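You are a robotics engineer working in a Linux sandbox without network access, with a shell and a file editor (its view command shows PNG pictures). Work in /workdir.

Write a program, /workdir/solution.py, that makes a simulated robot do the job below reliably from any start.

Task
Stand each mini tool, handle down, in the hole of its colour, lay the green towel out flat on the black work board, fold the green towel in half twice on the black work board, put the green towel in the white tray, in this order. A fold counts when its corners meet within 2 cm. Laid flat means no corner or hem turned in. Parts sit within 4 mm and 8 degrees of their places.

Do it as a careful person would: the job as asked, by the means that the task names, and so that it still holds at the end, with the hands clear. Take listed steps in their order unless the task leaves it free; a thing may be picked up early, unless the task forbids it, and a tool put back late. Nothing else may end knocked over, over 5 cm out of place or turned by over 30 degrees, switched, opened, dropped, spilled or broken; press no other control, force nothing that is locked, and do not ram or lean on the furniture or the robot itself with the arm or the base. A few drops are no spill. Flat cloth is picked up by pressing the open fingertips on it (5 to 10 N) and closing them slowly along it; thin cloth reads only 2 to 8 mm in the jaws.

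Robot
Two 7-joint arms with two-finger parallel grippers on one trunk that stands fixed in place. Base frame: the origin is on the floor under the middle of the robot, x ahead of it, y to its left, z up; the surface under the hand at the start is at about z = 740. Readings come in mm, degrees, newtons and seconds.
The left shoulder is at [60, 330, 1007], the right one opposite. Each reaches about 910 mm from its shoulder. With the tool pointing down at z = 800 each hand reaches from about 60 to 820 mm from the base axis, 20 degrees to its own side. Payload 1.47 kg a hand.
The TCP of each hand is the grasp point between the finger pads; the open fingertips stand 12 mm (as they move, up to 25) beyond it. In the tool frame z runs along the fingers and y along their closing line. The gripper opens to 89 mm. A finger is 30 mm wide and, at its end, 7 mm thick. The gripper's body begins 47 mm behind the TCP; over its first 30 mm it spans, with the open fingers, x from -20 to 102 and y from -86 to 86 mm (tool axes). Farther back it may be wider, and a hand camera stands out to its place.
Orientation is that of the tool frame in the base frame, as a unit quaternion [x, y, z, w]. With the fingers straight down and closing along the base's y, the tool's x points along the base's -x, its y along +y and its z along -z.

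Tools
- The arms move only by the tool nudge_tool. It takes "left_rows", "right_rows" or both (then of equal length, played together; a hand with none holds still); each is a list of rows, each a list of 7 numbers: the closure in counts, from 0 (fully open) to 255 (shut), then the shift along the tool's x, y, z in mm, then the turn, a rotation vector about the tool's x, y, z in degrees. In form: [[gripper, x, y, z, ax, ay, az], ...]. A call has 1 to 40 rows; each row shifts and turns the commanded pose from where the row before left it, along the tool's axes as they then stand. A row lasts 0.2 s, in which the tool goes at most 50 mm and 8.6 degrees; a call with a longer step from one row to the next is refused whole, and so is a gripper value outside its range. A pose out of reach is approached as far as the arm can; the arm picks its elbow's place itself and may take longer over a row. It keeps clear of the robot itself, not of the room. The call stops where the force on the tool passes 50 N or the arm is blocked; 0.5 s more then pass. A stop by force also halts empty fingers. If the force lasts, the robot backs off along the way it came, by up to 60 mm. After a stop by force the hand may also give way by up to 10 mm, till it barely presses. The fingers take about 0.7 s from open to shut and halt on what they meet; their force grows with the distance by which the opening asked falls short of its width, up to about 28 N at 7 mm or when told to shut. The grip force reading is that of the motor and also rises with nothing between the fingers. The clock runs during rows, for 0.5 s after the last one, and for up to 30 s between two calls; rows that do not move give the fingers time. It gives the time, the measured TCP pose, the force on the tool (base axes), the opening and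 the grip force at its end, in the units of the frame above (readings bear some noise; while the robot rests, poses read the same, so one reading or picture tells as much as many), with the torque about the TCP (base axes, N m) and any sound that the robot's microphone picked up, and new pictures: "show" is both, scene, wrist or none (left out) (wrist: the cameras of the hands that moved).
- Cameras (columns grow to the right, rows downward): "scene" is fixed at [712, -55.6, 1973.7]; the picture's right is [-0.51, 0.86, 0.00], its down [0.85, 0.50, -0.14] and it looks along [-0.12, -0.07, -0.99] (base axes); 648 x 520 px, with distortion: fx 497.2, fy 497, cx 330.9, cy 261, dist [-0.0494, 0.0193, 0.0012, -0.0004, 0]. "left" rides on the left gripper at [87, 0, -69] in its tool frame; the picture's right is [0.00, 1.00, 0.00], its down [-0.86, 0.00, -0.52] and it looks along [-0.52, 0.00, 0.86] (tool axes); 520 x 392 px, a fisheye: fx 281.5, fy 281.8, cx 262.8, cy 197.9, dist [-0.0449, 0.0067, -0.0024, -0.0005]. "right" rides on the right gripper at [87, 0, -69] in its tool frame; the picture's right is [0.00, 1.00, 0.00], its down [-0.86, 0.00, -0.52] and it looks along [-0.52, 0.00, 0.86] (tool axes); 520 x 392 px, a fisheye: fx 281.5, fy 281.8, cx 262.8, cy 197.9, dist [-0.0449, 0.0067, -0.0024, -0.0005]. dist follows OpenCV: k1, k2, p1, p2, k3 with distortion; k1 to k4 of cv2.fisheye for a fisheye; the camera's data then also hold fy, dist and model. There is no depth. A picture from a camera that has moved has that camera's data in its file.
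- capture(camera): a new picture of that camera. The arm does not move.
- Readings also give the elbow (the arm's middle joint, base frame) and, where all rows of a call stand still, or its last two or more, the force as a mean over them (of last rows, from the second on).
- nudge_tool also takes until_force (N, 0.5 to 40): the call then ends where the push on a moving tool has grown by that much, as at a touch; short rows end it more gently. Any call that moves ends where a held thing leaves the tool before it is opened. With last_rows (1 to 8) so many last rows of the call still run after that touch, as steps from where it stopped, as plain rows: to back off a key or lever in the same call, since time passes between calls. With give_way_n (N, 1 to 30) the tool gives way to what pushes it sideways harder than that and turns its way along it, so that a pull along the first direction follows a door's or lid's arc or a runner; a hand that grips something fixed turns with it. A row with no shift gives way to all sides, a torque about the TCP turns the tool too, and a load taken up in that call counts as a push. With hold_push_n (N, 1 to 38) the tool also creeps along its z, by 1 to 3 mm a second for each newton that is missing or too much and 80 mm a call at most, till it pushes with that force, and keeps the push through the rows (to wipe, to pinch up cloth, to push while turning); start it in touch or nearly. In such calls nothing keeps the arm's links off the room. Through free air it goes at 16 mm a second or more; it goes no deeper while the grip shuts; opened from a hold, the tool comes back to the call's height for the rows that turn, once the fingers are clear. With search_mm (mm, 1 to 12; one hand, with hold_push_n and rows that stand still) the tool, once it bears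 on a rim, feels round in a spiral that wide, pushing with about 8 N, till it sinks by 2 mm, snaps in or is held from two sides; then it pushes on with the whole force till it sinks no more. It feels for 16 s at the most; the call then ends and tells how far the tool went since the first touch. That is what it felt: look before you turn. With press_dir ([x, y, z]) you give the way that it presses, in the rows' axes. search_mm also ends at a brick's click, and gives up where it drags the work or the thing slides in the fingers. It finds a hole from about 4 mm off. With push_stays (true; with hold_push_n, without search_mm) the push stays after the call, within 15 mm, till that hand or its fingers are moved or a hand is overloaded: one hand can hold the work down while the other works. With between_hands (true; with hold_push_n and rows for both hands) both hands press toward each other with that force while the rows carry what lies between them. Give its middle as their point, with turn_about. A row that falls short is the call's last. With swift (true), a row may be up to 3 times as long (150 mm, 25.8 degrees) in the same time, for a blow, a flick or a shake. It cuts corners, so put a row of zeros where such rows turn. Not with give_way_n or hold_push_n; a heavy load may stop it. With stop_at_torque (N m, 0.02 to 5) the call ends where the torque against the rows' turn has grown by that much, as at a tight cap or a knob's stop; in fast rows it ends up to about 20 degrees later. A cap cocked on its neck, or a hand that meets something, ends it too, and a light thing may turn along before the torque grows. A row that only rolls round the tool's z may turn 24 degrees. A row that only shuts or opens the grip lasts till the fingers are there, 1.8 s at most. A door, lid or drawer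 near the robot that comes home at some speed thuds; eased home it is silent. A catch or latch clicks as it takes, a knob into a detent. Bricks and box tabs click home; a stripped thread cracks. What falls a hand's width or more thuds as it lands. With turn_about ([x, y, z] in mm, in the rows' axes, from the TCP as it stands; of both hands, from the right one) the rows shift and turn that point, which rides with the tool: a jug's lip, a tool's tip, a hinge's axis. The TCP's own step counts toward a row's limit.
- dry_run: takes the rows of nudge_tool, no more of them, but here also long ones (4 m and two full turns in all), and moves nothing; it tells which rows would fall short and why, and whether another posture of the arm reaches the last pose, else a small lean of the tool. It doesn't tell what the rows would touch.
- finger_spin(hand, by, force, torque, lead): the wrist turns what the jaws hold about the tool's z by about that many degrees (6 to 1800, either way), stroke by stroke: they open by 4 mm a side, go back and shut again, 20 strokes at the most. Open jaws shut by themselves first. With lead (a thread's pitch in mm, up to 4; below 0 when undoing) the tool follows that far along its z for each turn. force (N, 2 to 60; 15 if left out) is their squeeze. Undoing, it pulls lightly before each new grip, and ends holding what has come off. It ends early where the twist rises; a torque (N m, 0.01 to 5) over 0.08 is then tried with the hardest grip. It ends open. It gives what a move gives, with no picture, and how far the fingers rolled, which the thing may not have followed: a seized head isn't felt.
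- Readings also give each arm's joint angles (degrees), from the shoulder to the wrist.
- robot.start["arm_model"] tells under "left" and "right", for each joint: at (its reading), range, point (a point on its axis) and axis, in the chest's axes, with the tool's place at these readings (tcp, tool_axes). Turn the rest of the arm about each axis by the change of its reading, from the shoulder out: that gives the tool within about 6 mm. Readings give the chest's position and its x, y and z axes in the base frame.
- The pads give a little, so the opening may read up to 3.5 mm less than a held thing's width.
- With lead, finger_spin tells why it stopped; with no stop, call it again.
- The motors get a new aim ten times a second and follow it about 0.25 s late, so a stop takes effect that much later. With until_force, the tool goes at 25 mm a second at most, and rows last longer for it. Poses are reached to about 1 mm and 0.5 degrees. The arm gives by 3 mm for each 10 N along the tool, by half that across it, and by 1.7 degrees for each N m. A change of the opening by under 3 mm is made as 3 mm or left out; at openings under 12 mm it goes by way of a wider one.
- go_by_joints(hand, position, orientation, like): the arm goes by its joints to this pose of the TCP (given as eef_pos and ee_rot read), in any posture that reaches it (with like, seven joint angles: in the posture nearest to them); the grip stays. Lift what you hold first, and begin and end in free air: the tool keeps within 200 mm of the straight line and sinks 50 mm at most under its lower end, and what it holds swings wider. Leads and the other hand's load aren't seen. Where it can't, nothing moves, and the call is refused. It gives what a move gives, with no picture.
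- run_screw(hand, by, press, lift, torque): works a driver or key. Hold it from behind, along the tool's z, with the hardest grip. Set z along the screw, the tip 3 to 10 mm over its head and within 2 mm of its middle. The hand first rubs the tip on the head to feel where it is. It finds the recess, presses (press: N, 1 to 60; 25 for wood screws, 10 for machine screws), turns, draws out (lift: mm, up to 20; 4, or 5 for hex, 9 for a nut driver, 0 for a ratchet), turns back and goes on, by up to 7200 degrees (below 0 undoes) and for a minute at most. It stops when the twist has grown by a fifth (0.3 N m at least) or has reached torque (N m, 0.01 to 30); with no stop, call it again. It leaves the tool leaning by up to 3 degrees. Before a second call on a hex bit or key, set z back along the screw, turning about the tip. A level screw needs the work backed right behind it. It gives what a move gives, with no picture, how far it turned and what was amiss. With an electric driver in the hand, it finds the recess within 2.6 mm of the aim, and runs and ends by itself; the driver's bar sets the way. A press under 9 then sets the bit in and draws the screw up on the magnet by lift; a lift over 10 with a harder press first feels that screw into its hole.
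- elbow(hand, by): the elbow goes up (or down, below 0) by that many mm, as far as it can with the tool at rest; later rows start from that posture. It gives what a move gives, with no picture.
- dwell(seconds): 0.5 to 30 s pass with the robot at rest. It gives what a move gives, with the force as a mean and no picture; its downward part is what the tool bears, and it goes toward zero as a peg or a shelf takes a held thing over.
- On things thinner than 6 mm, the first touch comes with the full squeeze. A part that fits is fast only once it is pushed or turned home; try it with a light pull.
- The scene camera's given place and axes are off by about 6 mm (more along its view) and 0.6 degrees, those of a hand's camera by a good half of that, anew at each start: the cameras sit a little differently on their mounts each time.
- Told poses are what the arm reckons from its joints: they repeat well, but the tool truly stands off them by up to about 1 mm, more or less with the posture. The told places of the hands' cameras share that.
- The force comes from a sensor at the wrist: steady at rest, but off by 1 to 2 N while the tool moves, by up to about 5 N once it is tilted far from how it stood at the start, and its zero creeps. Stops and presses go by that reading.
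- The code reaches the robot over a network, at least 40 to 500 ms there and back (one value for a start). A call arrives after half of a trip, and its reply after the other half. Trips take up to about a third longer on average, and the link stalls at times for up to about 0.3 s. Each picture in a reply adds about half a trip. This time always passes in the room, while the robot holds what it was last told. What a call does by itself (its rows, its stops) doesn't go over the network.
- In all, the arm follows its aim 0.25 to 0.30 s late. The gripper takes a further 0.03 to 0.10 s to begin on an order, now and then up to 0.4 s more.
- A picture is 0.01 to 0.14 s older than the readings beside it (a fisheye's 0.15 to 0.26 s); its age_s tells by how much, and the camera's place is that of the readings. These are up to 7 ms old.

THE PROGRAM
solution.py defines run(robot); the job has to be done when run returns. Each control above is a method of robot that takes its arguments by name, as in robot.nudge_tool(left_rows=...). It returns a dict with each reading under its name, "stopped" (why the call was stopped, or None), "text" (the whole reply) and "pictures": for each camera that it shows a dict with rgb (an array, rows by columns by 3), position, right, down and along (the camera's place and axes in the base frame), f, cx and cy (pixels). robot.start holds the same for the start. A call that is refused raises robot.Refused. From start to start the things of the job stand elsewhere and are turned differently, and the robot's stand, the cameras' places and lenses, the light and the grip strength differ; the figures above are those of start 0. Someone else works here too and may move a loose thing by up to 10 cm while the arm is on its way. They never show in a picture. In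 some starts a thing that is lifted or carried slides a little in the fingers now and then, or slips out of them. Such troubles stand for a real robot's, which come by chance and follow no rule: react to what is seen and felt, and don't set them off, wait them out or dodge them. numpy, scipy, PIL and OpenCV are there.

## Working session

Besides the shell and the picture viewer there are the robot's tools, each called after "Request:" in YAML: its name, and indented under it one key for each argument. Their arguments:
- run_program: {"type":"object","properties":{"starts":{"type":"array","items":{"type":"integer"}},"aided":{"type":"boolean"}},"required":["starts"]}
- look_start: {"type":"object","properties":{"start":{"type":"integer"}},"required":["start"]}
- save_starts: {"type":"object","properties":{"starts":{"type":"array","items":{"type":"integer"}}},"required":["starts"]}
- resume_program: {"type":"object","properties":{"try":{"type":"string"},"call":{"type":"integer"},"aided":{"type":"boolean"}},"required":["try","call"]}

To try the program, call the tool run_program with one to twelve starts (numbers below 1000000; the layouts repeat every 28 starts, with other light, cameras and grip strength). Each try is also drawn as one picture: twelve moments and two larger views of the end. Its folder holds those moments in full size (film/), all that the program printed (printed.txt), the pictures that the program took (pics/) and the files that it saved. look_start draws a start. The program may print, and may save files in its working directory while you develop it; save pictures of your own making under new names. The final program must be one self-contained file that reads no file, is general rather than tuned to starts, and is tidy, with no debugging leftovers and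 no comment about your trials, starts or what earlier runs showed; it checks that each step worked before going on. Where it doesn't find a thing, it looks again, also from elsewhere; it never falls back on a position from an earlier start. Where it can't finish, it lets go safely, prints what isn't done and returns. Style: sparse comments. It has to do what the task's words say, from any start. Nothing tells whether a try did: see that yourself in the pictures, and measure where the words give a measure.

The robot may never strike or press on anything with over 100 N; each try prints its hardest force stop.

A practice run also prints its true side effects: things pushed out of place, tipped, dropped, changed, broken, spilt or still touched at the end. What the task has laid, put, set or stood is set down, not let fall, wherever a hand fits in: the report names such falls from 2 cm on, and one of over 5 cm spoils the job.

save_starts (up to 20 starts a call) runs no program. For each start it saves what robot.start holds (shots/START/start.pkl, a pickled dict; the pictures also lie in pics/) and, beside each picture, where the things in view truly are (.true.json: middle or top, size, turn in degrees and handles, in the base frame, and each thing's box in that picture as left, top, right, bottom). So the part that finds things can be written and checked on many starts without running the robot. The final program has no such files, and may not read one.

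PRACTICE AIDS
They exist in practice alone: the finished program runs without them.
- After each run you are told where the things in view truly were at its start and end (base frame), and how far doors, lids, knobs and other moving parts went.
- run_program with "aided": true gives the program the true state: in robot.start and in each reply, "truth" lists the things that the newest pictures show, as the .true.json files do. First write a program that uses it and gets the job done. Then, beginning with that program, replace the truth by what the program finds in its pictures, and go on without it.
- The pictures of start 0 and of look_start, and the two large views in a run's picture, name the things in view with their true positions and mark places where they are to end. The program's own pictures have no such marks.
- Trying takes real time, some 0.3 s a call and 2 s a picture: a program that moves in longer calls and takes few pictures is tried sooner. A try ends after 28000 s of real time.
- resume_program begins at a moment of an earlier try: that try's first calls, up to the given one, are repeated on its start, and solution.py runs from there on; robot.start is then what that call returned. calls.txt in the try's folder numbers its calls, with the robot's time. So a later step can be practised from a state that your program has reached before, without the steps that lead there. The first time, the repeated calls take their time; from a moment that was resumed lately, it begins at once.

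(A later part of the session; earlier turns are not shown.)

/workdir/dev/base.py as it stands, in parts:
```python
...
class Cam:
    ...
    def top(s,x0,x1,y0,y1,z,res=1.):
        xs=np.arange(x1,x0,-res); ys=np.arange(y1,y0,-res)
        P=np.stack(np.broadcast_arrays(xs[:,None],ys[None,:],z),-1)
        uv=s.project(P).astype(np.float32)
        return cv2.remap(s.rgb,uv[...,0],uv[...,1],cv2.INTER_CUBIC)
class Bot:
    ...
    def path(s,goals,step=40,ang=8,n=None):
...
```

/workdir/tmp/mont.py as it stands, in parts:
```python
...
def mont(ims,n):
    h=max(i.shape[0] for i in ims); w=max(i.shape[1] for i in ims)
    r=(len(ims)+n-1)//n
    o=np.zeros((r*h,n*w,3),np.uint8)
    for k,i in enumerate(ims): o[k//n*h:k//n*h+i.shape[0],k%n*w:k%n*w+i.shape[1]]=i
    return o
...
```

View /workdir/tmp/s.png

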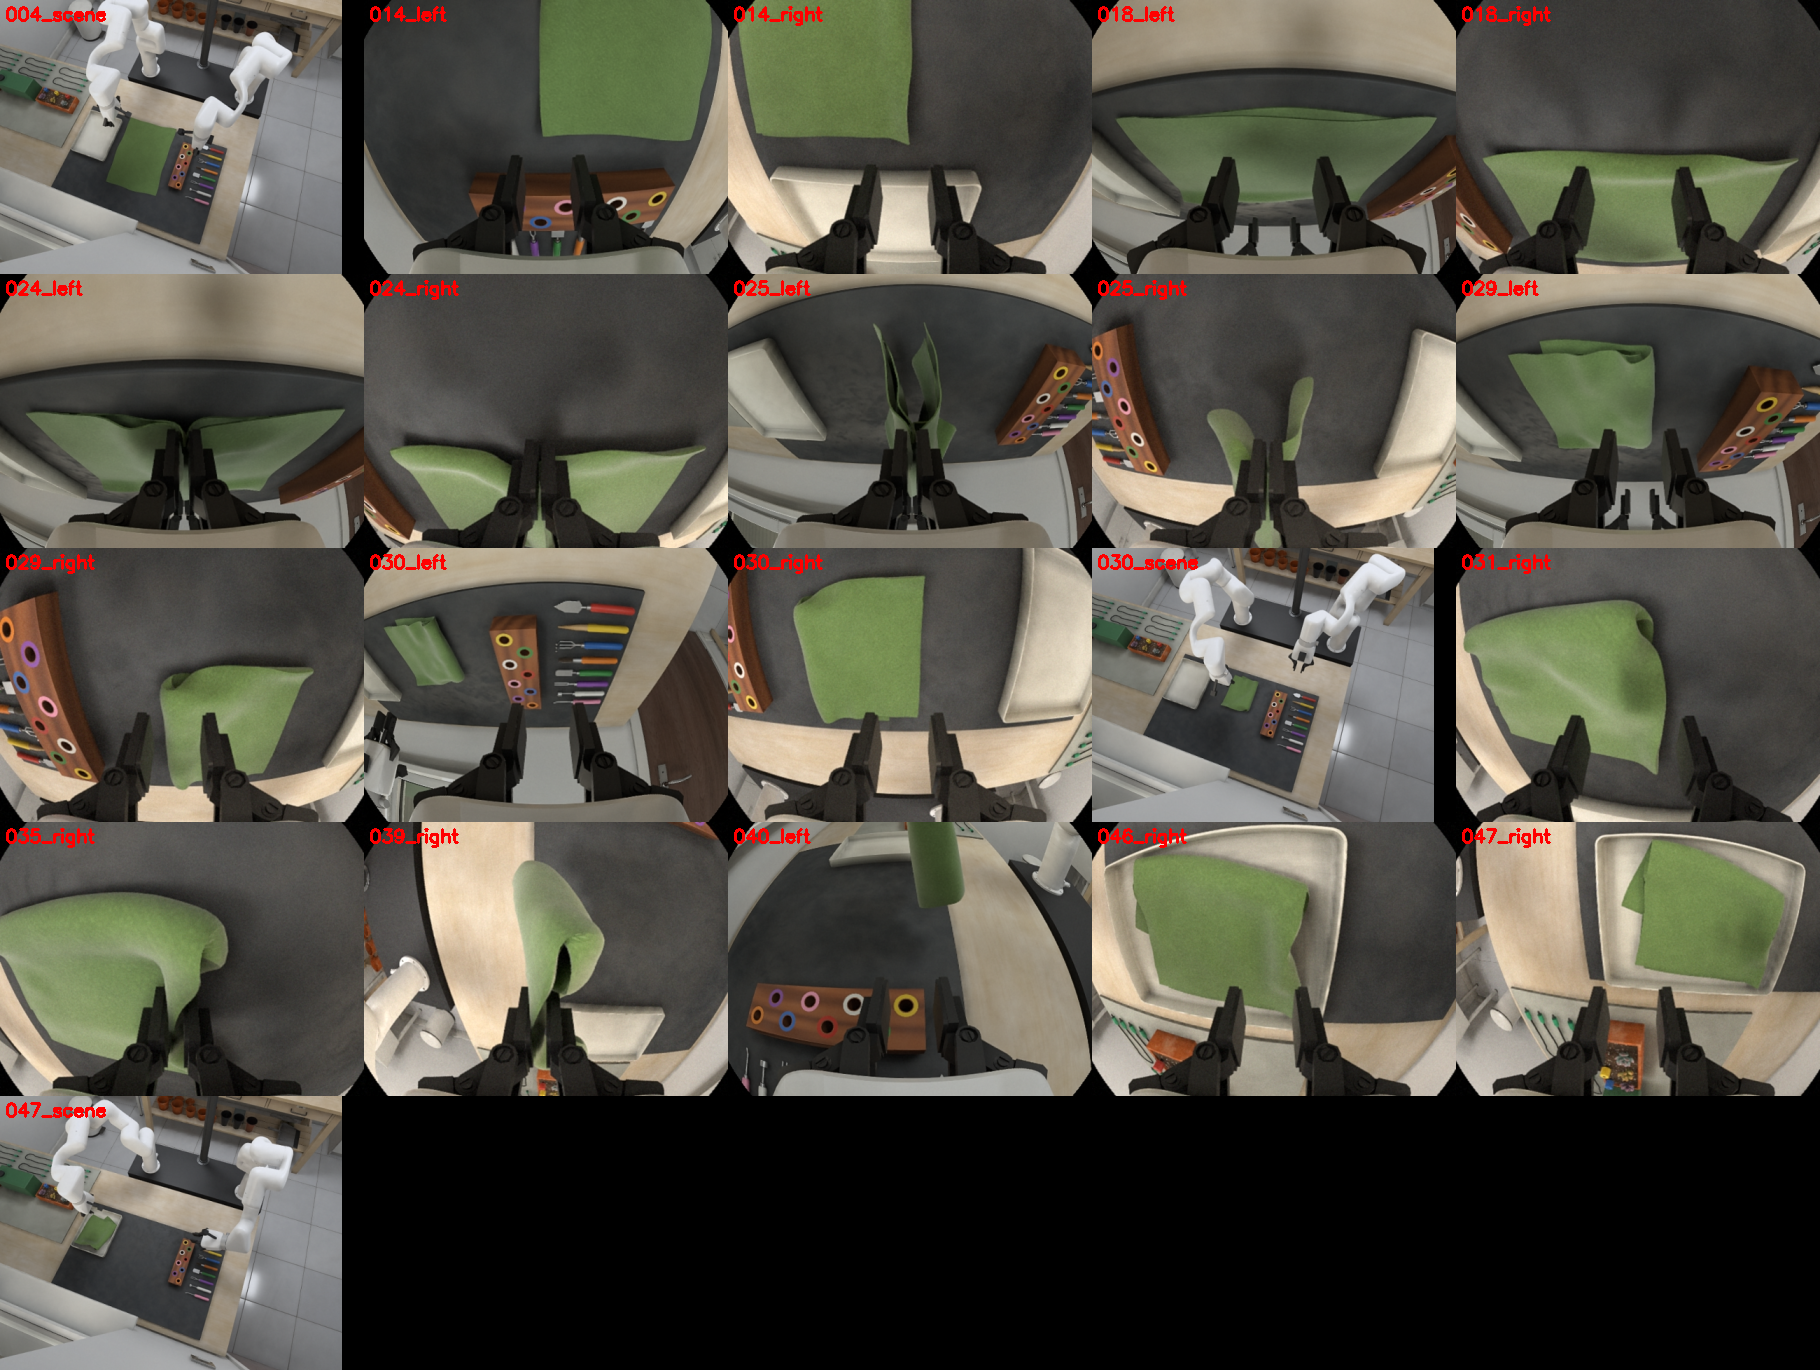

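View /workdir/start0/pics/000_scene.png

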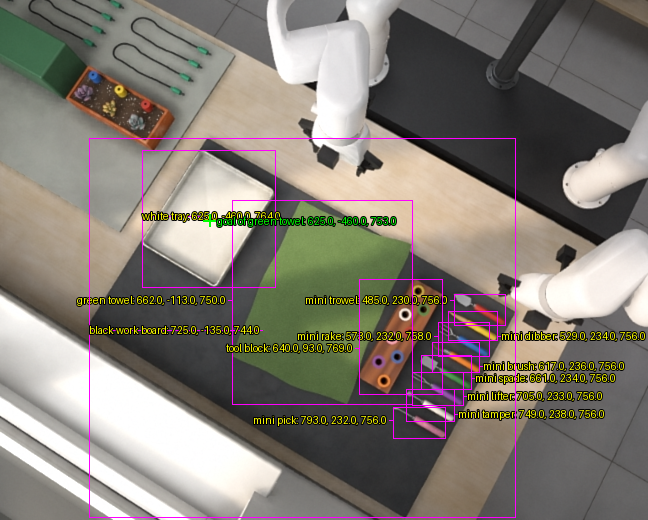

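```bash
cd /workdir; ls shots | head -50 | tr '\n' ' '; ls shots/0 shots/0/pics; cat shots/0/pics/000_scene.true.json | head -c 2500; cat tmp/mont.py; python3 - <<'E'
import pickle
s=pickle.load(open('shots/0/start.pkl','rb'))
print(s.keys()); print({k:v for k,v in s['pictures']['left'].items() if k!='rgb'}); print(s['arm_model']['left'])
E
```

```text
0 1 10 11 12 13 14 15 16 17 18 19 2 20 21 22 23 24 25 26 27 28 29 3 30 31 32 33 34 35 36 37 38 39 4 5 6 7 8 9 shots/0:
pics
start.pkl

shots/0/pics:
000_left.json
000_left.png
000_left.true.json
000_right.json
000_right.png
000_right.true.json
000_scene.json
000_scene.png
000_scene.true.json
{"time_s": 0.0, "things": [{"name": "mini trowel", "centre": [485.0, 230.0, 756.0], "size": [14.0, 24.0, 140.0], "yaw": 179.0, "tilt": 90, "foot_top_z": [749.0, 764.0], "box": [454, 294, 505, 325]}, {"name": "mini dibber", "centre": [529.0, 234.0, 756.0], "size": [14.0, 14.0, 132.0], "yaw": 179.0, "tilt": 90, "foot_top_z": [749.0, 763.0], "box": [448, 311, 497, 340]}, {"name": "mini rake", "centre": [573.0, 232.0, 758.0], "size": [17.0, 24.0, 136.0], "yaw": 179.0, "tilt": 90, "foot_top_z": [749.0, 766.0], "box": [438, 322, 489, 356]}, {"name": "mini brush", "centre": [617.0, 236.0, 756.0], "size": [14.0, 14.0, 128.0], "yaw": 178.0, "tilt": 90, "foot_top_z": [749.0, 763.0], "box": [432, 342, 479, 372]}, {"name": "mini spade", "centre": [661.0, 234.0, 756.0], "size": [14.0, 22.0, 133.0], "yaw": 179.0, "tilt": 90, "foot_top_z": [749.0, 764.0], "box": [421, 355, 471, 389]}, {"name": "mini lifter", "centre": [705.0, 233.0, 756.0], "size": [14.0, 14.0, 134.0], "yaw": 179.0, "tilt": 90, "foot_top_z": [749.0, 763.0], "box": [412, 372, 463, 405]}, {"name": "mini tamper", "centre": [749.0, 238.0, 756.0], "size": [14.0, 14.0, 125.0], "yaw": 179.0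, "tilt": 90, "foot_top_z": [749.0, 763.0], "box": [406, 389, 454, 421]}, {"name": "mini pick", "centre": [793.0, 232.0, 756.0], "size": [14.0, 14.0, 136.0], "yaw": 180.0, "tilt": 90, "foot_top_z": [749.0, 763.0], "box": [393, 407, 445, 438]}, {"name": "green towel", "centre": [662.0, -113.0, 750.0], "corners": [[427.0, 11.0, 748.0], [468.0, -287.0, 752.0], [887.0, -232.0, 750.0], [846.0, 65.0, 750.0]], "top_z": 752.0, "own_corners": [[427.0, 11.0, 748.0], [468.0, -287.0, 752.0], [887.0, -232.0, 750.0], [846.0, 65.0, 750.0]], "lies_open": 1.0, "box": [232, 200, 412, 404]}, {"name": "black work board", "top": [725.0, -135.0, 749.0], "size": [890.0, 550.0], "yaw": -90.0}, {"name": "tray", "top": [625.0, -460.0, 753.0], "size": [214.0, 274.0], "yaw": -90.0}, {"name": "tool block", "centre": [640.0, 93.0, 769.0], "size": [268.0, 76.0, 40.0], "yaw": 0.0, "tilt": 0, "foot_top_z": [749.0, 789.0], "box": [359, 279, 442, 394]}, {"name": "white tray", "centre": [625.0, -460.0, 764.0], "size": [220.0, 280.0, 30.0], "yaw": -90.0, "tilt": 0, "foot_top_z": [749.0, 779.0], "box": [142, 150, 275, 287]}, {"name": "black work board", "centre": [725.0, -135.0, 744.0], "size": [900.0, 560.0, 9.0], "yaw": -90.0, "tilt": 0, "foot_top_z": [740.0, 749.0], "box": [89, 138, 515, 517]}]}import pickle,cv2,numpy as np,sys
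def mont(ims,n):
    h=max(i.shape[0] for i in ims); w=max(i.shape[1] for i in ims)
    r=(len(ims)+n-1)//n
    o=np.zeros((r*h,n*w,3),np.uint8)
    for k,i in enumerate(ims): o[k//n*h:k//n*h+i.shape[0],k%n*w:k%n*w+i.shape[1]]=i
    return o
if __name__=='__main__':
  for cam in ['scene','left','right']:
    for b in range(0,36,9):
        ims=[]
        for s in range(b,b+9):
            d=pickle.load(open(f'shots/{s}/start.pkl','rb'))
            im=d['pictures'][cam]['rgb'][:,:,::-1].copy()
            cv2.putText(im,str(s),(5,25),0,0.8,(0,0,255),2)
            ims.append(im)
        cv2.imwrite(f'tmp/m_{cam}_{b}.png',mont(ims,3))
dict_keys(['stopped', 'text', 't', 'left_eef_pos', 'left_ee_rot', 'left_contact_force', 'left_moment', 'left_gripper_width', 'left_grasp_force', 'left_joint angles', 'left_elbow', 'right_eef_pos', 'right_ee_rot', 'right_contact_force', 'right_moment', 'right_gripper_width', 'right_grasp_force', 'right_joint angles', 'right_elbow', 'chest position', 'chest axes', 'pictures', 'arm_model'])
{'position': array([ 387.7,  245.1, 1079.4]), 'right': array([-2.2e-03,  1.0e+00,  8.0e-04]), 'down': array([0.8549, 0.0016, 0.5187]), 'along': array([ 0.5187,  0.0018, -0.8549]), 'f': 281.5, 'cx': 262.8, 'cy': 197.9, 'fy': 281.8, 'dist': array([-0.0449,  0.0067, -0.0024, -0.0005]), 'model': 'fisheye', 'age_s': 0.247}
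{'at': [88.37, -29.95, -64.28, 119.64, -27.65, 76.04, -145.32], 'range': [[-175.0, 175.0], [-116.0, 118.0], [-175.0, 175.0], [-3.0, 181.0], [-175.0, 175.0], [-95.0, 178.0], [-175.0, 175.0]], 'point': [[60.0, 330.0, 0.0], [60.0, 330.0, 0.0], [55.8, 476.2, 253.9], [103.7, 457.8, 265.2], [411.3, 289.3, 249.7], [411.3, 289.3, 249.7], [474.0, 246.1, 152.7]], 'axis': [[0.0, 0.0, -1.0], [0.9996, 0.0285, 0.0], [0.0142, -0.4991, -0.8665], [0.4116, 0.7927, -0.4498], [-0.7991, 0.5512, 0.2402], [0.5679, 0.8231, 0.0008], [-0.0013, 0.0, 1.0]], 'slides': [False, False, False, False, False, False, False], 'tcp': [474.2, 246.1, 2.9], 'tool_axes': [[-1.0, -0.0013, -0.0013], [-0.0013, 1.0, 0.0], [0.0013, 0.0, -1.0]]}
```

```bash
cd /workdir; python3 - <<'E'
import sys,pickle,json,cv2,numpy as np
sys.path[:0]=['dev','tmp']
from base import *
from mont import mont
ims=[]
for i in range(28):
    s=pickle.load(open(f'shots/{i}/start.pkl','rb'))
    c=Cam(s['pictures']['scene'])
    im=c.top(300,1050,-720,460,750,3.)[...,::-1].copy()
    cv2.putText(im,str(i),(5,20),0,.7,(0,0,255),2); ims.append(im)
cv2.imwrite('tmp/s.png',mont(ims,5))
E
```

```text
(no output)
```

View /workdir/tmp/s.png

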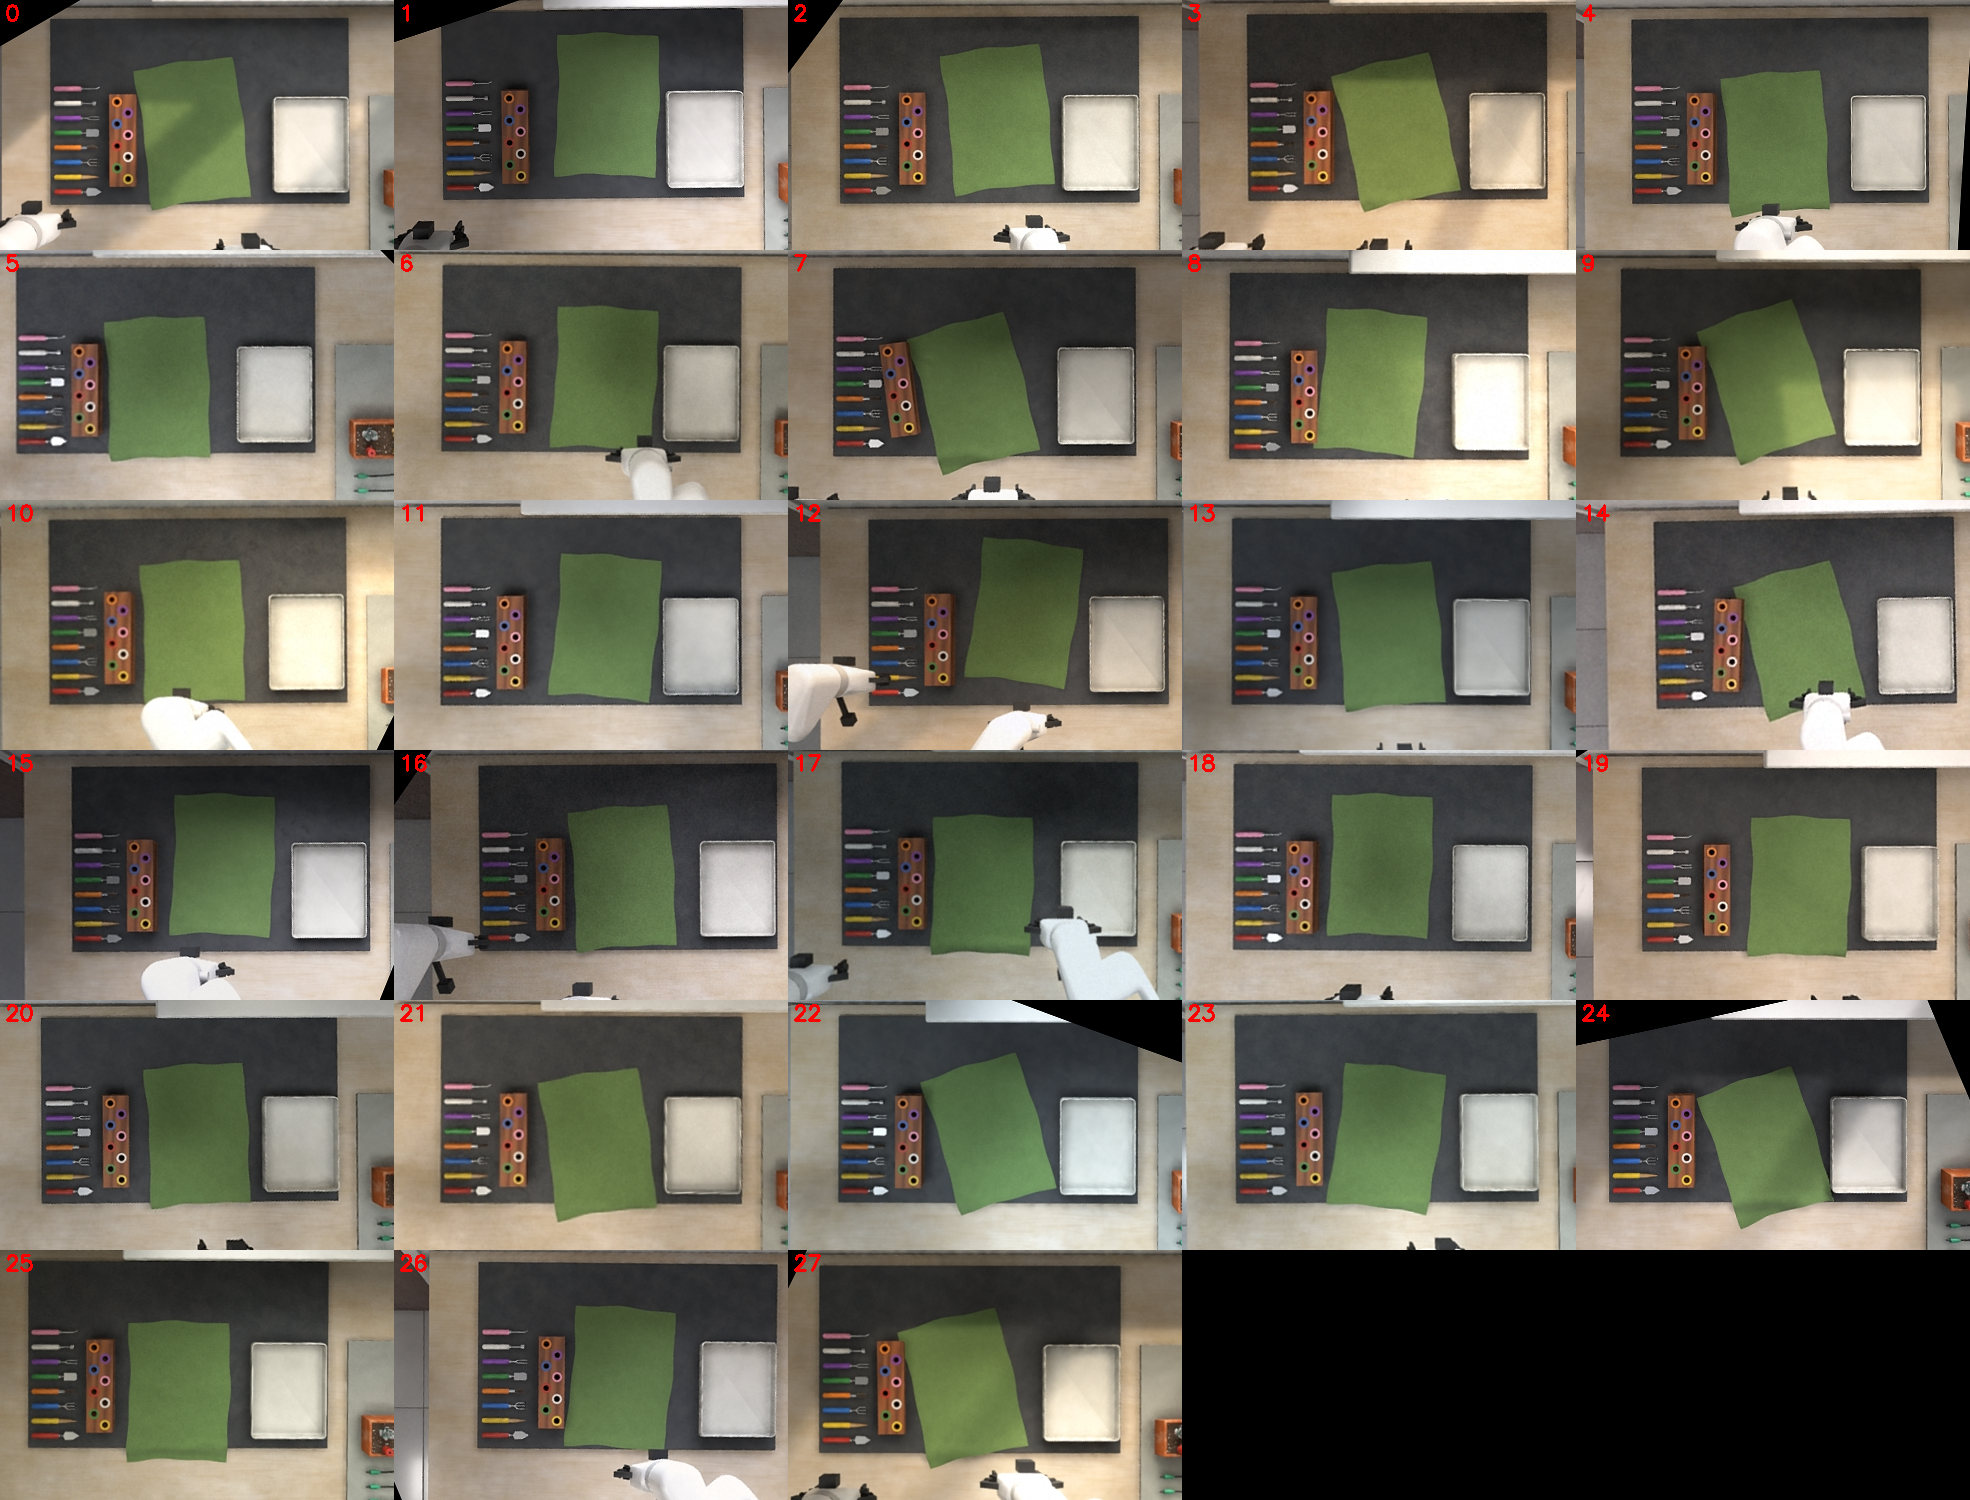

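```bash
mkdir -p /workdir/src; cd /workdir/src; cat > core.py <<'E'
import math

import cv2
import numpy as np
from scipy.spatial.transform import Rotation

X, Y, Z = np.eye(3)
HANDS = ("left", "right")
FULL_OPEN = 88.7


class Trouble(Exception):
    pass


def unit(v):
    v = np.asarray(v, float)
    return v / (np.linalg.norm(v) + 1e-12)


def norm(v):
    return float(np.linalg.norm(v))


def flat(v):
    return np.array([v[0], v[1], 0.0])


def at_height(p, z):
    return np.array([p[0], p[1], float(z)])


def heading(v):
    return math.degrees(math.atan2(v[1], v[0]))


def turn(axis, degrees):
    x, y, z = unit(axis)
    k = np.array([[0, -z, y], [z, 0, -x], [-y, x, 0]])
    t = math.radians(degrees)
    return np.eye(3) + math.sin(t) * k + (1 - math.cos(t)) * k @ k


def rotvec(R):
    return Rotation.from_matrix(R).as_rotvec()


def frame(camera_side, fingers=-Z):
    """Tool orientation with the fingers along `fingers` and the camera toward `camera_side`."""
    z = unit(fingers)
    x = unit(camera_side - z * (camera_side @ z))
    return np.column_stack([x, np.cross(z, x), z])


def finger_reach(width):
    return float(np.interp(width, [0, 12, 26, 37, 54, 72.5, 88.8], [24.8, 25.3, 25.2, 24.3, 22.3, 18.6, 12.3]))


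def between(a, b, step, degrees):
    return max(1, math.ceil(norm(b[0] - a[0]) / step), math.ceil(math.degrees(norm(rotvec(a[1].T @ b[1]))) / degrees))


def blend(a, b, n):
    w = rotvec(a[1].T @ b[1])
    return [(a[0] + (b[0] - a[0]) * k / n, a[1] @ Rotation.from_rotvec(w * k / n).as_matrix()) for k in range(1, n + 1)]


class Camera:
    def __init__(self, picture):
        self.rgb = np.ascontiguousarray(picture["rgb"], dtype=np.uint8)
        self.pos = np.array(picture["position"], float)
        axes = np.array([picture["right"], picture["down"], picture["along"]], float).T
        self.R = Rotation.from_matrix(axes).as_matrix()
        self.f = np.array([picture["f"], picture.get("fy", picture["f"])], float)
        self.c = np.array([picture["cx"], picture["cy"]], float)
        self.k = np.array(picture.get("dist", np.zeros(5)), float)
        self.fisheye = picture.get("model") == "fisheye"

    def project(self, points):
        points = np.asarray(points, float)
        q = (points.reshape(-1, 3) - self.pos) @ self.R
        k = self.k
        if self.fisheye:
            r = np.hypot(q[:, 0], q[:, 1]) + 1e-9
            t = np.minimum(np.arctan2(r, q[:, 2]), 1.5)
            t2 = t * t
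            uv = q[:, :2] * (t * (1 + t2 * (k[0] + t2 * (k[1] + t2 * (k[2] + t2 * k[3])))) / r)[:, None]
        else:
            x, y = np.clip(q[:, :2] / np.maximum(q[:, 2:], 1), -2, 2).T
            r = x * x + y * y
            g = 1 + r * (k[0] + r * (k[1] + r * k[4]))
            uv = np.column_stack([x * g + 2 * k[2] * x * y + k[3] * (r + 2 * x * x),
                                  y * g + k[2] * (r + 2 * y * y) + 2 * k[3] * x * y])
        return (uv * self.f + self.c).reshape(points.shape[:-1] + (2,))

    def rays(self, pixels):
        K = np.array([[self.f[0], 0, self.c[0]], [0, self.f[1], self.c[1]], [0, 0, 1]])
        undo = cv2.fisheye.undistortPoints if self.fisheye else cv2.undistortPoints
        xy = undo(np.asarray(pixels, float).reshape(-1, 1, 2), K, self.k).reshape(-1, 2)
        d = np.column_stack([xy, np.ones(len(xy))]) @ self.R.T
        return d / np.linalg.norm(d, axis=1, keepdims=True)

    def on_level(self, pixels, z):
        d = self.rays(pixels)
        return self.pos + d * ((z - self.pos[2]) / np.minimum(d[:, 2], -1e-3))[:, None]

    def sample(self, points, image=None):
        uv = self.project(points).astype(np.float32)
        return cv2.remap(self.rgb if image is None else image, uv[..., 0], uv[..., 1], cv2.INTER_LINEAR)


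class Grid:
    """Points of a level patch: rows run along `u`, columns to its left."""

    def __init__(self, centre, half_u, half_v, step, u=X):
        self.u, self.v, self.step = unit(flat(u)), unit(np.cross(Z, u)), step
        self.origin = np.asarray(centre, float) - self.u * half_u - self.v * half_v
        rows, cols = np.mgrid[:int(2 * half_u / step) + 1, :int(2 * half_v / step) + 1]
        self.points = self.point(np.stack([cols, rows], -1))

    def point(self, cell):
        cell = np.asarray(cell, float) * self.step
        return self.origin + cell[..., 1:] * self.u + cell[..., :1] * self.v


class Arm:
    def __init__(self, start, hand):
        m = start["arm_model"][hand]
        chest, axes = np.array(start["chest position"], float), np.array(start["chest axes"], float)
        self.home, self.limits = np.array(m["at"], float), np.array(m["range"], float)
        self.points = np.array(m["point"]) @ axes + chest
        self.axes = np.array([unit(a) for a in np.array(m["axis"]) @ axes])
        self.tcp = np.array(m["tcp"]) @ axes + chest
        self.R = Rotation.from_matrix((np.array(m["tool_axes"]) @ axes).T).as_matrix()
        self.shoulder = self.points[0]

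    def forward(self, q):
        R, t = np.eye(3), np.zeros(3)
        points, axes = np.zeros((7, 3)), np.zeros((7, 3))
        for i in range(7):
            points[i], axes[i] = R @ self.points[i] + t, R @ self.axes[i]
            S = turn(axes[i], q[i] - self.home[i])
            R, t = S @ R, S @ (t - points[i]) + points[i]
        return R @ self.tcp + t, R @ self.R, points, axes

    def solve(self, q, p, R, rounds=12):
        q = np.array(q, float)
        for _ in range(rounds):
            p0, R0, points, axes = self.forward(q)
            error = np.r_[p - p0, 200 * rotvec(R @ R0.T)]
            if norm(error) < 0.5:
                break
            J = np.r_[np.cross(axes, p0 - points).T, 200 * axes.T]
            for _ in range(3):
                d = np.degrees(J.T @ np.linalg.solve(J @ J.T + 100 * np.eye(6), error))
                stuck = ((q + d < self.limits[:, 0]) & (d < 0)) | ((q + d > self.limits[:, 1]) & (d > 0))
                if not stuck.any():
                    break
                J[:, stuck] = 0
            q = np.clip(q + d * min(1, 15 / (abs(d).max() + 1e-9)), self.limits[:, 0], self.limits[:, 1])
        return q, norm(error)

    def follow(self, q, poses):
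        """Joint angles along straight moves through `poses`, and the largest miss."""
        trace, miss, last = [np.array(q, float)], 0.0, self.forward(q)[:2]
        for pose in poses:
            for p, R in blend(last, pose, between(last, pose, 40, 10)):
                q, error = self.solve(trace[-1], p, R)
                trace.append(q)
                miss = max(miss, error)
            last = pose
        return np.array(trace), miss


class Robot:
    def __init__(self, robot):
        self.api, self.state, self.pictures = robot, robot.start, {}
        self.arms = {h: Arm(robot.start, h) for h in HANDS}
        self.asked = {h: self.width(h) for h in HANDS}
        self.note(robot.start)

    def note(self, reply):
        if "left_eef_pos" in reply:
            self.state = reply
        for name, picture in (reply.get("pictures") or {}).items():
            self.pictures[name] = Camera(picture)
        return reply

    def pose(self, h):
        return np.array(self.state[h + "_eef_pos"], float), Rotation.from_quat(self.state[h + "_ee_rot"]).as_matrix()

    def joints(self, h):
        return np.array(self.state[h + "_joint angles"], float)

    def width(self, h):
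        return float(self.state[h + "_gripper_width"])

    def force(self, h):
        return np.array(self.state[h + "_contact_force"], float)

    def look(self, camera):
        self.note(self.api.capture(camera=camera))
        return self.pictures[camera]

    @staticmethod
    def row(width, shift=(0, 0, 0), spin=(0, 0, 0)):
        return [float(np.clip(255 * (1 - width / FULL_OPEN), 0, 255)), *map(float, shift), *map(float, spin)]

    def play(self, rows, show="none", **options):
        return self.note(self.api.nudge_tool(**{h + "_rows": r for h, r in rows.items()}, show=show, **options))

    def go(self, goals, step=45, degrees=8, width=None, show="none", **options):
        """Straight moves through each hand's poses; returns why it stopped early, or None."""
        self.asked.update(width or {})
        last = {h: self.pose(h) for h in goals}
        path = {h: [] for h in goals}
        for poses in zip(*goals.values()):
            n = max(between(last[h], pose, step, degrees) for h, pose in zip(goals, poses))
            for h, pose in zip(goals, poses):
                path[h] += blend(last[h], pose, n)
                last[h] = pose
        total = len(next(iter(path.values())))
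        for first in range(0, total, 40):
            rows = {}
            for h in goals:
                poses = [self.pose(h)] + path[h][first:first + 40]
                rows[h] = [self.row(self.asked[h], R.T @ (q - p), np.degrees(rotvec(R.T @ S)))
                           for (p, R), (q, S) in zip(poses, poses[1:])]
            reply = self.play(rows, show if first + 40 >= total else "none", **options)
            if reply["stopped"]:
                return reply["stopped"]
        return None

    def shift(self, shifts, n=1, width=None, rest=0, show="none", **options):
        """Shifts from the commanded pose in `n` rows, easing the grip to `width` on the way."""
        rows = {}
        for h, shift in shifts.items():
            begin, end = self.asked[h], self.asked[h] if width is None else width
            step = self.pose(h)[1].T @ shift / n
            rows[h] = [self.row(begin + (end - begin) * (k + 1) / n, step) for k in range(n)] + [self.row(end)] * rest
            self.asked[h] = end
        return self.play(rows, show, **options)

    def by_joints(self, h, pose, q):
        self.note(self.api.go_by_joints(hand=h, position=[float(c) for c in pose[0]],
                                        orientation=Rotation.from_matrix(pose[1]).as_quat().tolist(),
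                                        like=[float(a) for a in q]))
E
cat > dbg.py <<'E'


import os, pickle, time
np.set_printoptions(precision=1, suppress=True, linewidth=170)
TRUTH = {}
_note = Robot.note
def _note2(self, reply):
    for t in reply.get("truth") or []:
        if "centre" in t: TRUTH[t["name"]] = t
    if reply.get("stopped"): print("   stopped:", reply["stopped"])
    return _note(self, reply)
Robot.note = _note2
def tc():
    return np.array(TRUTH["green towel"]["own_corners"], float) if "green towel" in TRUTH else np.zeros((4, 3))
def ptc(bot, tag):
    print(tag, "t", bot.state["t"], "true", tc().astype(int).tolist())
def sh(bot, tag, hands=HANDS):
    print(tag, " | ".join("%s p%s F%s w%.1f g%.0f" % (h[0], bot.pose(h)[0], bot.force(h), bot.width(h), bot.state[h + "_grasp_force"]) for h in hands))
def dump(name, obj):
    pickle.dump(obj, open(name + ".pkl", "wb"))
E
cat > x1.py <<'E'


BOARD = 749.
def green(rgb):
    r, g, b = np.moveaxis(cv2.GaussianBlur(rgb, (0, 0), 0.8).astype(np.float32), -1, 0)
    return np.minimum((g - r) / (g + r + 10) / 0.05, (g - b) / (g + b + 10) / 0.12)

def outline(cam, centre, half=(380, 300), z=BOARD + 1):
    grid = Grid(at_height(centre, z), *half, 1.0)
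    mask = (cam.sample(grid.points, green(cam.rgb)) > 1).astype(np.uint8)
    mask = cv2.morphologyEx(mask, cv2.MORPH_OPEN, np.ones((3, 3), np.uint8))
    cs = cv2.findContours(mask, cv2.RETR_EXTERNAL, cv2.CHAIN_APPROX_NONE)[0]
    return grid.point(max(cs, key=cv2.contourArea)[:, 0])

def box_corners(P):
    a = cv2.minAreaRect(P[:, :2].astype(np.float32))[2]
    a = (a + 45) % 90 - 45
    u = turn(Z, a) @ X; v = np.cross(Z, u)
    return np.array([P[np.argmax(P @ d)] for d in (v - u, -u - v, u - v, u + v)]), u, v

def tcp_for(tip, R, w=10):
    return tip - R[:, 2] * finger_reach(w) + Z * 15 * abs(R[2, 0]), R

def posture(bot, h, pose, seed=None):
    A = bot.arms[h]; best = None
    for q7 in (-120, 0, 120):
        tr, e = A.follow(np.array([0, 10, 0, 90, 0, 80, q7], float) if seed is None else np.array(seed, float), [pose])
        q = tr[-1]; c = e * 100 + abs(q[6]) + abs(q[2]) + abs(q[4])
        if best is None or c < best[0]: best = (c, q)
    bot.by_joints(h, pose, best[1])

def eye_pose(target, height, side, lean=16):
    R = frame(side, turn(np.cross(-Z, side), lean) @ -Z)
    return at_height(target, target[2] + height) - R @ [87, 0, -69], R

def edge_pinch(bot, spots, w, out, tilt, push=7, anchor=True):
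    # spots: hand -> (edge point, inward, R)
    poses = {}
    for h, (edge, d, R) in spots.items():
        R = turn(np.cross(d, Z), tilt) @ R
        poses[h] = tcp_for(edge + d * (w / 2 - out), R, w)
    bot.go({h: [(p + Z * 35, R), (p + Z * (3 + w / 2 * math.sin(math.radians(tilt))), R)] for h, (p, R) in poses.items()}, width={h: w for h in spots})
    bot.shift({h: 0 * Z for h in spots}, 5, hold_push_n=push)
    bot.shift({h: s[1] * (w - 6) / 2 * (1 if anchor else .01) for h, s in spots.items()}, 8, width=0, rest=3, hold_push_n=push)
    sh(bot, 'pinched', list(spots))
    bot.shift({h: Z * 25 for h in spots}, 2, show='wrist')
    sh(bot, 'raised', list(spots))

def release(bot, hands, d, mode):
    if mode == 0:
        bot.shift({h: d * .1 for h in hands}, 2, width=36)
        bot.shift({h: d * 10 + Z * 70 for h in hands}, 4, show='wrist')
    else:
        bot.shift({h: d * 15 for h in hands}, 3, width=36)
        bot.go({h: [(bot.pose(h)[0] + d * 30 + Z * 10, bot.pose(h)[1]), (bot.pose(h)[0] + d * 30 + Z * 70, bot.pose(h)[1])] for h in hands}, step=15, show='wrist')

def run(robot):
    bot = Robot(robot); t0 = time.time(); print(os.getcwd())
    V = VARIANTS[int(np.argmin([norm(np.array(k) - bot.pictures['scene'].pos) for k in KEYS]))]; print(V)
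    s = TRUTH['tool block']['centre'][1] - 93; s = round(s / 50) * 50
    c = box_corners(outline(bot.pictures['scene'], [660, -140 + s]))[0]; mid = c.mean(0)
    posture(bot, 'left', (np.array([520, 130 + s, 1000.]), frame(-Y)))
    posture(bot, 'right', eye_pose(mid, 440, Y))
    c, u, v = box_corners(outline(bot.look('right'), mid)); print('seen', c[:, :2].round().tolist()); ptc(bot, 'flat')
    R = {'left': frame(-v), 'right': frame(v)}
    edge = {'left': c[0] - v * 20 + u * 2, 'right': c[1] + v * 20 + u * 2}
    bot.go({h: [(at_height(edge[h] + u * 20, 900), R[h])] for h in HANDS}, show='wrist', width={h: V['w1'] for h in HANDS})
    for h, sg in zip(HANDS, (1, -1)):
        P = outline(bot.pictures[h], edge[h], (90, 90)); k = P[np.argmax(P @ (sg * v - u))]; print(h, 'corner', k)
        edge[h] = k - sg * v * 20 + u * 1
    edge_pinch(bot, {h: (edge[h], u, R[h]) for h in HANDS}, V['w1'], V['o1'], V['t1'])
    flap = V['w1'] - V['o1'] - 4
    yc = -165 + s; R = {'left': frame(-Y), 'right': frame(Y)}; ys = {'left': yc + 130, 'right': yc - 130}
    xh = 680 - (423 - flap) + 128
    bot.go({h: [tcp_for(np.array([min(edge[h][0] + 20, xh + 60), (ys[h] + edge[h][1]) / 2, BOARD + 130]), R[h]), tcp_for(np.array([xh, ys[h], BOARD + 175]), R[h])] for h in HANDS}, step=20, show='wrist')
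    far = {}
    for h, sg in zip(HANDS, (1, -1)):
        P = outline(bot.pictures[h], [xh + 260, ys[h]], (130, 100)); far[h] = P[np.argmax(P @ (sg * Y + X))]
    print('far', far); ptc(bot, 'up')
    v = unit(far['left'] - far['right']); u = np.cross(v, Z); m = (far['left'] + far['right']) / 2
    goals = {}
    for h, sg in zip(HANDS, (1, -1)):
        end = m + sg * v * 130 - u * flap; Rh = frame(-sg * v)
        for lean in range(0, 40, 4):
            Re = turn(v, -lean) @ Rh
            if bot.arms[h].follow(bot.joints(h), [tcp_for(end + u * 55 + Z * 8, Re)])[1] < 2: break
        print(h, 'lean', lean); Rm = turn(v, -lean / 2) @ Rh
        goals[h] = [tcp_for(end - u * 130 + Z * 135, Rm), tcp_for(end - u * 55 + Z * 65, Re), tcp_for(end - u * 12 + Z * 24, Re), tcp_for(end + Z * 8, Re)]
    bot.go(goals, step=18, show='wrist'); ptc(bot, 'down')
    release(bot, HANDS, u, V['rel']); t = tc(); ptc(bot, 'fold1')
    print('GAP1', t[0] - t[3], t[1] - t[2], 'real', time.time() - t0)

    mid = m - u * 105
    bot.go({'left': [(np.array([450, 60 + s, 1000.]), frame(-Y))], 'right': [eye_pose(mid, 330, Y)]}, show='wrist')
    c, u, v = box_corners(outline(bot.pictures['right'], mid)); print('seen', c[:, :2].round().tolist())
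    R = {'left': turn(v, -V['lean2']) @ frame(-u), 'right': frame(u)}
    edge = {'left': c[0] + u * 40, 'right': c[3] - u * 25}
    over = {h: (at_height(edge[h] - v * 15, 900) + u * (-30 if h == 'left' else 20), R[h]) for h in HANDS}
    posture(bot, 'right', over['right'], [-30, 45, 45, 90, -40, 70, 30])
    bot.go({h: [over[h]] for h in HANDS}, show='wrist', width={h: V['w2'] for h in HANDS})
    for h in HANDS:
        P = outline(bot.pictures[h], edge[h], (60, 80)); near = P[abs((P - edge[h]) @ u) < 15]
        edge[h] = edge[h] + v * ((near - edge[h]) @ v).max(); print(h, 'edge', edge[h])
    edge_pinch(bot, {h: (edge[h], -v, R[h]) for h in HANDS}, V['w2'], 8, V['t2']); ptc(bot, 'raised')
    flap = V['w2'] - 8 - 6; d = -v
    end = {'left': c[1] + u * 40 - d * flap, 'right': c[2] - u * 25 - d * flap}
    bot.go({h: [tcp_for(end[h] - d * 195 + Z * 65, R[h]), tcp_for(end[h] - d * 120 + Z * 110, R[h])] for h in HANDS}, step=18, show='wrist'); ptc(bot, 'up')
    bot.go({h: [tcp_for(end[h] - d * 55 + Z * 70, R[h]), tcp_for(end[h] - d * 12 + Z * 28, R[h]), tcp_for(end[h] + Z * 11, R[h])] for h in HANDS}, step=18, show='wrist'); ptc(bot, 'down')
    release(bot, HANDS, d, V['rel']); t = tc(); ptc(bot, 'fold2')
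    print('GAP2', t[0] - t[1], t[3] - t[2], t[0] - t[3], t[1] - t[2], 'real', time.time() - t0)
    mid = (c[1] + c[2]) / 2 + v * 75
    bot.go({'left': [(np.array([400, 100 + s, 1000.]), frame(-X))], 'right': [eye_pose(mid, 280, X)]}, show='wrist')
    c, u, v = box_corners(outline(bot.pictures['right'], mid)); print('seen', c[:, :2].round().tolist())
E
cat > mkx.py <<'E'
import sys,pickle,json
# usage: mkx.py variants.json out files...
V=json.load(open(sys.argv[1]))
keys=[[float(x) for x in pickle.load(open(f'/workdir/shots/{s}/start.pkl','rb'))['pictures']['scene']['position']] for s in V]
src=''.join(open('/workdir/src/'+f).read() for f in sys.argv[2:])
src+=f'\nKEYS={keys}\nVARIANTS={list(V.values())}\n'
open('/workdir/solution.py','w').write(src); compile(src,'s','exec'); print('built',[int(s) for s in V])
E
python3 - <<'E'
import json
V={}
starts=[20,13,1,2,11,12,15,16]
for i,s in enumerate(starts):
    w1,o1,t1=[(40,8,2),(30,6,2),(40,-10,0),(46,12,4)][i%4]
    w2,t2=[(50,3),(50,8),(40,5),(44,3)][(i+i//4)%4]
    V[s]=dict(w1=w1,o1=o1,t1=t1,w2=w2,t2=t2,rel=i//4,lean2=20)
json.dump(V,open('/workdir/src/v.json','w'))
E
python3 mkx.py v.json core.py dbg.py x1.py
cd /workdir; python3 - <<'E'
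import pickle,numpy as np,json
exec(open('solution.py').read())
for s in range(28):
    d=pickle.load(open(f'shots/{s}/start.pkl','rb')); T={t['name']:t for t in json.load(open(f'shots/{s}/pics/000_scene.true.json'))['things'] if 'centre' in t}
    off=round((T['tool block']['centre'][1]-93)/50)*50
    c=box_corners(outline(Camera(d['pictures']['scene']),[660,-140+off]))[0]
    print(s,off,(c-np.array(T['green towel']['own_corners']))[:,:2].round().tolist(), np.array(T['green towel']['own_corners'])[:,:2].astype(int).tolist())
print(eye_pose(np.array([660,-140,750.]),440,Y))
print(turn(np.cross(X,Z),8)@X, turn(Y,-20)@-Z)
E
```

```text
built [20, 13, 1, 2, 11, 12, 15, 16]
0 0 [[-3.0, -9.0], [-3.0, -3.0], [-8.0, -1.0], [-10.0, -5.0]] [[427, 11], [468, -287], [887, -232], [846, 65]]
1 0 [[12.0, -3.0], [14.0, -2.0], [11.0, 0.0], [12.0, -1.0]] [[512, -18], [506, -318], [929, -331], [934, -31]]
2 0 [[-3.0, -11.0], [1.0, -11.0], [-5.0, -7.0], [-7.0, -10.0]] [[466, -32], [502, -329], [922, -284], [886, 14]]
3 -50 [[256.0, 31.0], [166.0, 43.0], [-0.0, 1.0], [2.0, -5.0]] [[407, -82], [476, -373], [888, -279], [818, 13]]
4 0 [[1.0, -25.0], [2.0, -11.0], [-7.0, -11.0], [-11.0, -18.0]] [[402, 14], [425, -285], [846, -256], [822, 44]]Traceback (most recent call last):
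  File "<stdin>", line 5, in <module>
KeyError: 'tool block'
```

```bash
cd /workdir; python3 - <<'E'
import pickle,numpy as np,json
exec(open('solution.py').read())
np.set_printoptions(precision=2)
for s in range(40):
    d=pickle.load(open(f'shots/{s}/start.pkl','rb')); T={}
    for c in ('scene','left','right'): T.update({t['name']:t for t in json.load(open(f'shots/{s}/pics/000_{c}.true.json'))['things'] if 'centre' in t})
    C=np.array(T['green towel']['own_corners']); m=C.mean(0)
    out=[]
    for c in ('scene','left','right'):
        cam=Camera(d['pictures'][c])
        a,b=np.meshgrid(np.linspace(.1,.9,30),np.linspace(.1,.9,30))
        P=C[0]+a[...,None]*(C[1]-C[0])+b[...,None]*(C[3]-C[0])
        r,g,bl=np.moveaxis(cam.sample(P,cv2.GaussianBlur(cam.rgb,(0,0),.8)).astype(float),-1,0)
        ok=((g-bl)/(g+bl+10)>.12)&(g>r*.9)
        if ok.sum()>100: out.append((c,np.percentile(((g-r)/(g+r+10))[ok],[2,50]),np.percentile(((g-bl)/(g+bl+10))[ok],[2,50]),np.median(g[ok])))
    print(s,'tool block' in T,*[f'{o[0]} {o[1]} {o[2]} {o[3]:.0f};' for o in out])
E
```

```text
0 True scene [0.08 0.1 ] [0.22 0.23] 113; left [0.08 0.09] [0.12 0.15] 189; right [0.05 0.08] [0.16 0.2 ] 154;
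1 True scene [0.09 0.1 ] [0.21 0.21] 105; left [0.09 0.1 ] [0.12 0.13] 131; right [0.08 0.1 ] [0.14 0.16] 142;
2 True scene [0.08 0.09] [0.24 0.25] 126; right [0.07 0.08] [0.17 0.19] 147;
3 True scene [0.04 0.05] [0.28 0.3 ] 133; left [0.03 0.05] [0.18 0.22] 180; right [0.06 0.08] [0.19 0.23] 184;
4 True scene [0.08 0.09] [0.23 0.24] 116; left [0.03 0.07] [0.12 0.13] 169; right [0.09 0.1 ] [0.17 0.21] 152;
5 False scene [0.1  0.11] [0.21 0.22] 112; right [0.07 0.09] [0.15 0.19] 111;
6 False scene [0.09 0.09] [0.24 0.25] 105; left [0.04 0.05] [0.13 0.15] 130; right [0.06 0.08] [0.17 0.22] 121;
7 True scene [0.09 0.09] [0.23 0.24] 105; left [0.08 0.09] [0.14 0.17] 156; right [0.06 0.08] [0.18 0.22] 122;
8 True scene [0.07 0.08] [0.24 0.25] 137; right [0.04 0.05] [0.18 0.22] 151;
9 True scene [0.06 0.08] [0.25 0.26] 112; left [0.   0.05] [0.12 0.13] 189; right [0.04 0.05] [0.2  0.23] 103;
10 True scene [0.07 0.08] [0.26 0.28] 140; left [-0.02  0.03] [0.15 0.16] 180; right [0.05 0.06] [0.2  0.24] 160;
11 False scene [0.1  0.11] [0.21 0.22] 110; left [0.05 0.06] [0.12 0.13] 143; right [0.08 0.1 ] [0.16 0.19] 116;
12 True scene [0.06 0.08] [0.24 0.26] 86; left [0.07 0.08] [0.15 0.2 ] 126; right [0.05 0.06] [0.15 0.21] 96;
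13 True scene [0.11 0.12] [0.21 0.21] 107; right [0.08 0.1 ] [0.14 0.19] 115;
14 True scene [0.08 0.09] [0.2  0.23] 135; right [0.1  0.11] [0.2  0.23] 162;
15 True scene [0.1  0.11] [0.2  0.21] 108; left [0.01 0.05] [0.12 0.12] 172; right [0.08 0.1 ] [0.13 0.17] 119;
16 True scene [0.09 0.1 ] [0.2  0.21] 98; left [0.06 0.08] [0.12 0.15] 160; right [0.1  0.11] [0.13 0.16] 137;
17 True scene [0.12 0.13] [0.21 0.22] 98; left [0.06 0.08] [0.15 0.17] 151; right [0.09 0.1 ] [0.16 0.2 ] 122;
18 True scene [0.1  0.11] [0.21 0.22] 105; left [0.04 0.06] [0.15 0.2 ] 103; right [0.05 0.07] [0.16 0.2 ] 98;
19 True scene [0.08 0.08] [0.24 0.24] 129; right [0.08 0.09] [0.17 0.2 ] 135;
20 True scene [0.1  0.11] [0.21 0.24] 98; left [0.06 0.07] [0.14 0.16] 107; right [0.06 0.07] [0.19 0.24] 118;
21 False scene [0.08 0.09] [0.25 0.26] 117; left [0.05 0.06] [0.13 0.15] 140; right [0.06 0.07] [0.21 0.24] 124;
22 False scene [0.13 0.14] [0.2  0.21] 117; right [0.11 0.13] [0.14 0.17] 121;
23 False scene [0.11 0.12] [0.21 0.22] 126; left [0.06 0.07] [0.13 0.14] 140; right [0.08 0.09] [0.18 0.22] 119;
24 True scene [0.09 0.1 ] [0.2  0.22] 122; left [0.06 0.07] [0.14 0.18] 147; right [0.08 0.09] [0.18 0.21] 136;
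25 True scene [0.09 0.1 ] [0.23 0.25] 122; left [0.05 0.07] [0.18 0.21] 164; right [0.09 0.1 ] [0.18 0.21] 145;
26 False scene [0.09 0.1 ] [0.21 0.22] 113; right [0.09 0.11] [0.16 0.19] 112;
27 True scene [0.07 0.08] [0.26 0.27] 128; left [0.09 0.11] [0.17 0.21] 144; right [0.07 0.09] [0.21 0.25] 142;
28 True scene [0.09 0.1 ] [0.22 0.22] 113; left [0.05 0.08] [0.15 0.19] 142; right [0.09 0.1 ] [0.17 0.2 ] 163;
29 True scene [0.08 0.09] [0.24 0.26] 90; left [0.04 0.06] [0.15 0.2 ] 134; right [0.07 0.08] [0.14 0.2 ] 126;
30 True scene [0.09 0.1 ] [0.24 0.26] 98; left [0.06 0.08] [0.15 0.2 ] 116; right [0.08 0.09] [0.17 0.22] 101;
31 True scene [0.08 0.1 ] [0.24 0.25] 121; left [-0.01  0.07] [0.12 0.13] 136; right [0.09 0.12] [0.18 0.22] 139;
32 True scene [0.08 0.1 ] [0.19 0.2 ] 94; left [0.07 0.08] [0.12 0.15] 164; right [0.08 0.1 ] [0.14 0.17] 131;
33 False scene [0.06 0.07] [0.25 0.27] 111; left [0.01 0.05] [0.13 0.15] 179; right [0.07 0.08] [0.19 0.23] 135;
34 False scene [0.11 0.12] [0.19 0.2 ] 143; right [0.07 0.08] [0.16 0.19] 147;
35 True scene [0.07 0.08] [0.26 0.27] 108; left [0.04 0.07] [0.18 0.21] 135; right [0.11 0.12] [0.18 0.21] 137;
36 False scene [0.1 0.1] [0.21 0.22] 124; left [-0.04  0.05] [0.12 0.12] 152; right [0.06 0.08] [0.16 0.21] 141;
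37 True scene [0.1 0.1] [0.21 0.22] 123; right [0.09 0.1 ] [0.15 0.18] 148;
38 True scene [0.1  0.11] [0.2  0.21] 116; right [0.12 0.14] [0.13 0.16] 120;
39 True scene [0.06 0.07] [0.25 0.26] 105; left [0.06 0.08] [0.16 0.19] 131; right [0.06 0.07] [0.19 0.23] 163;
```

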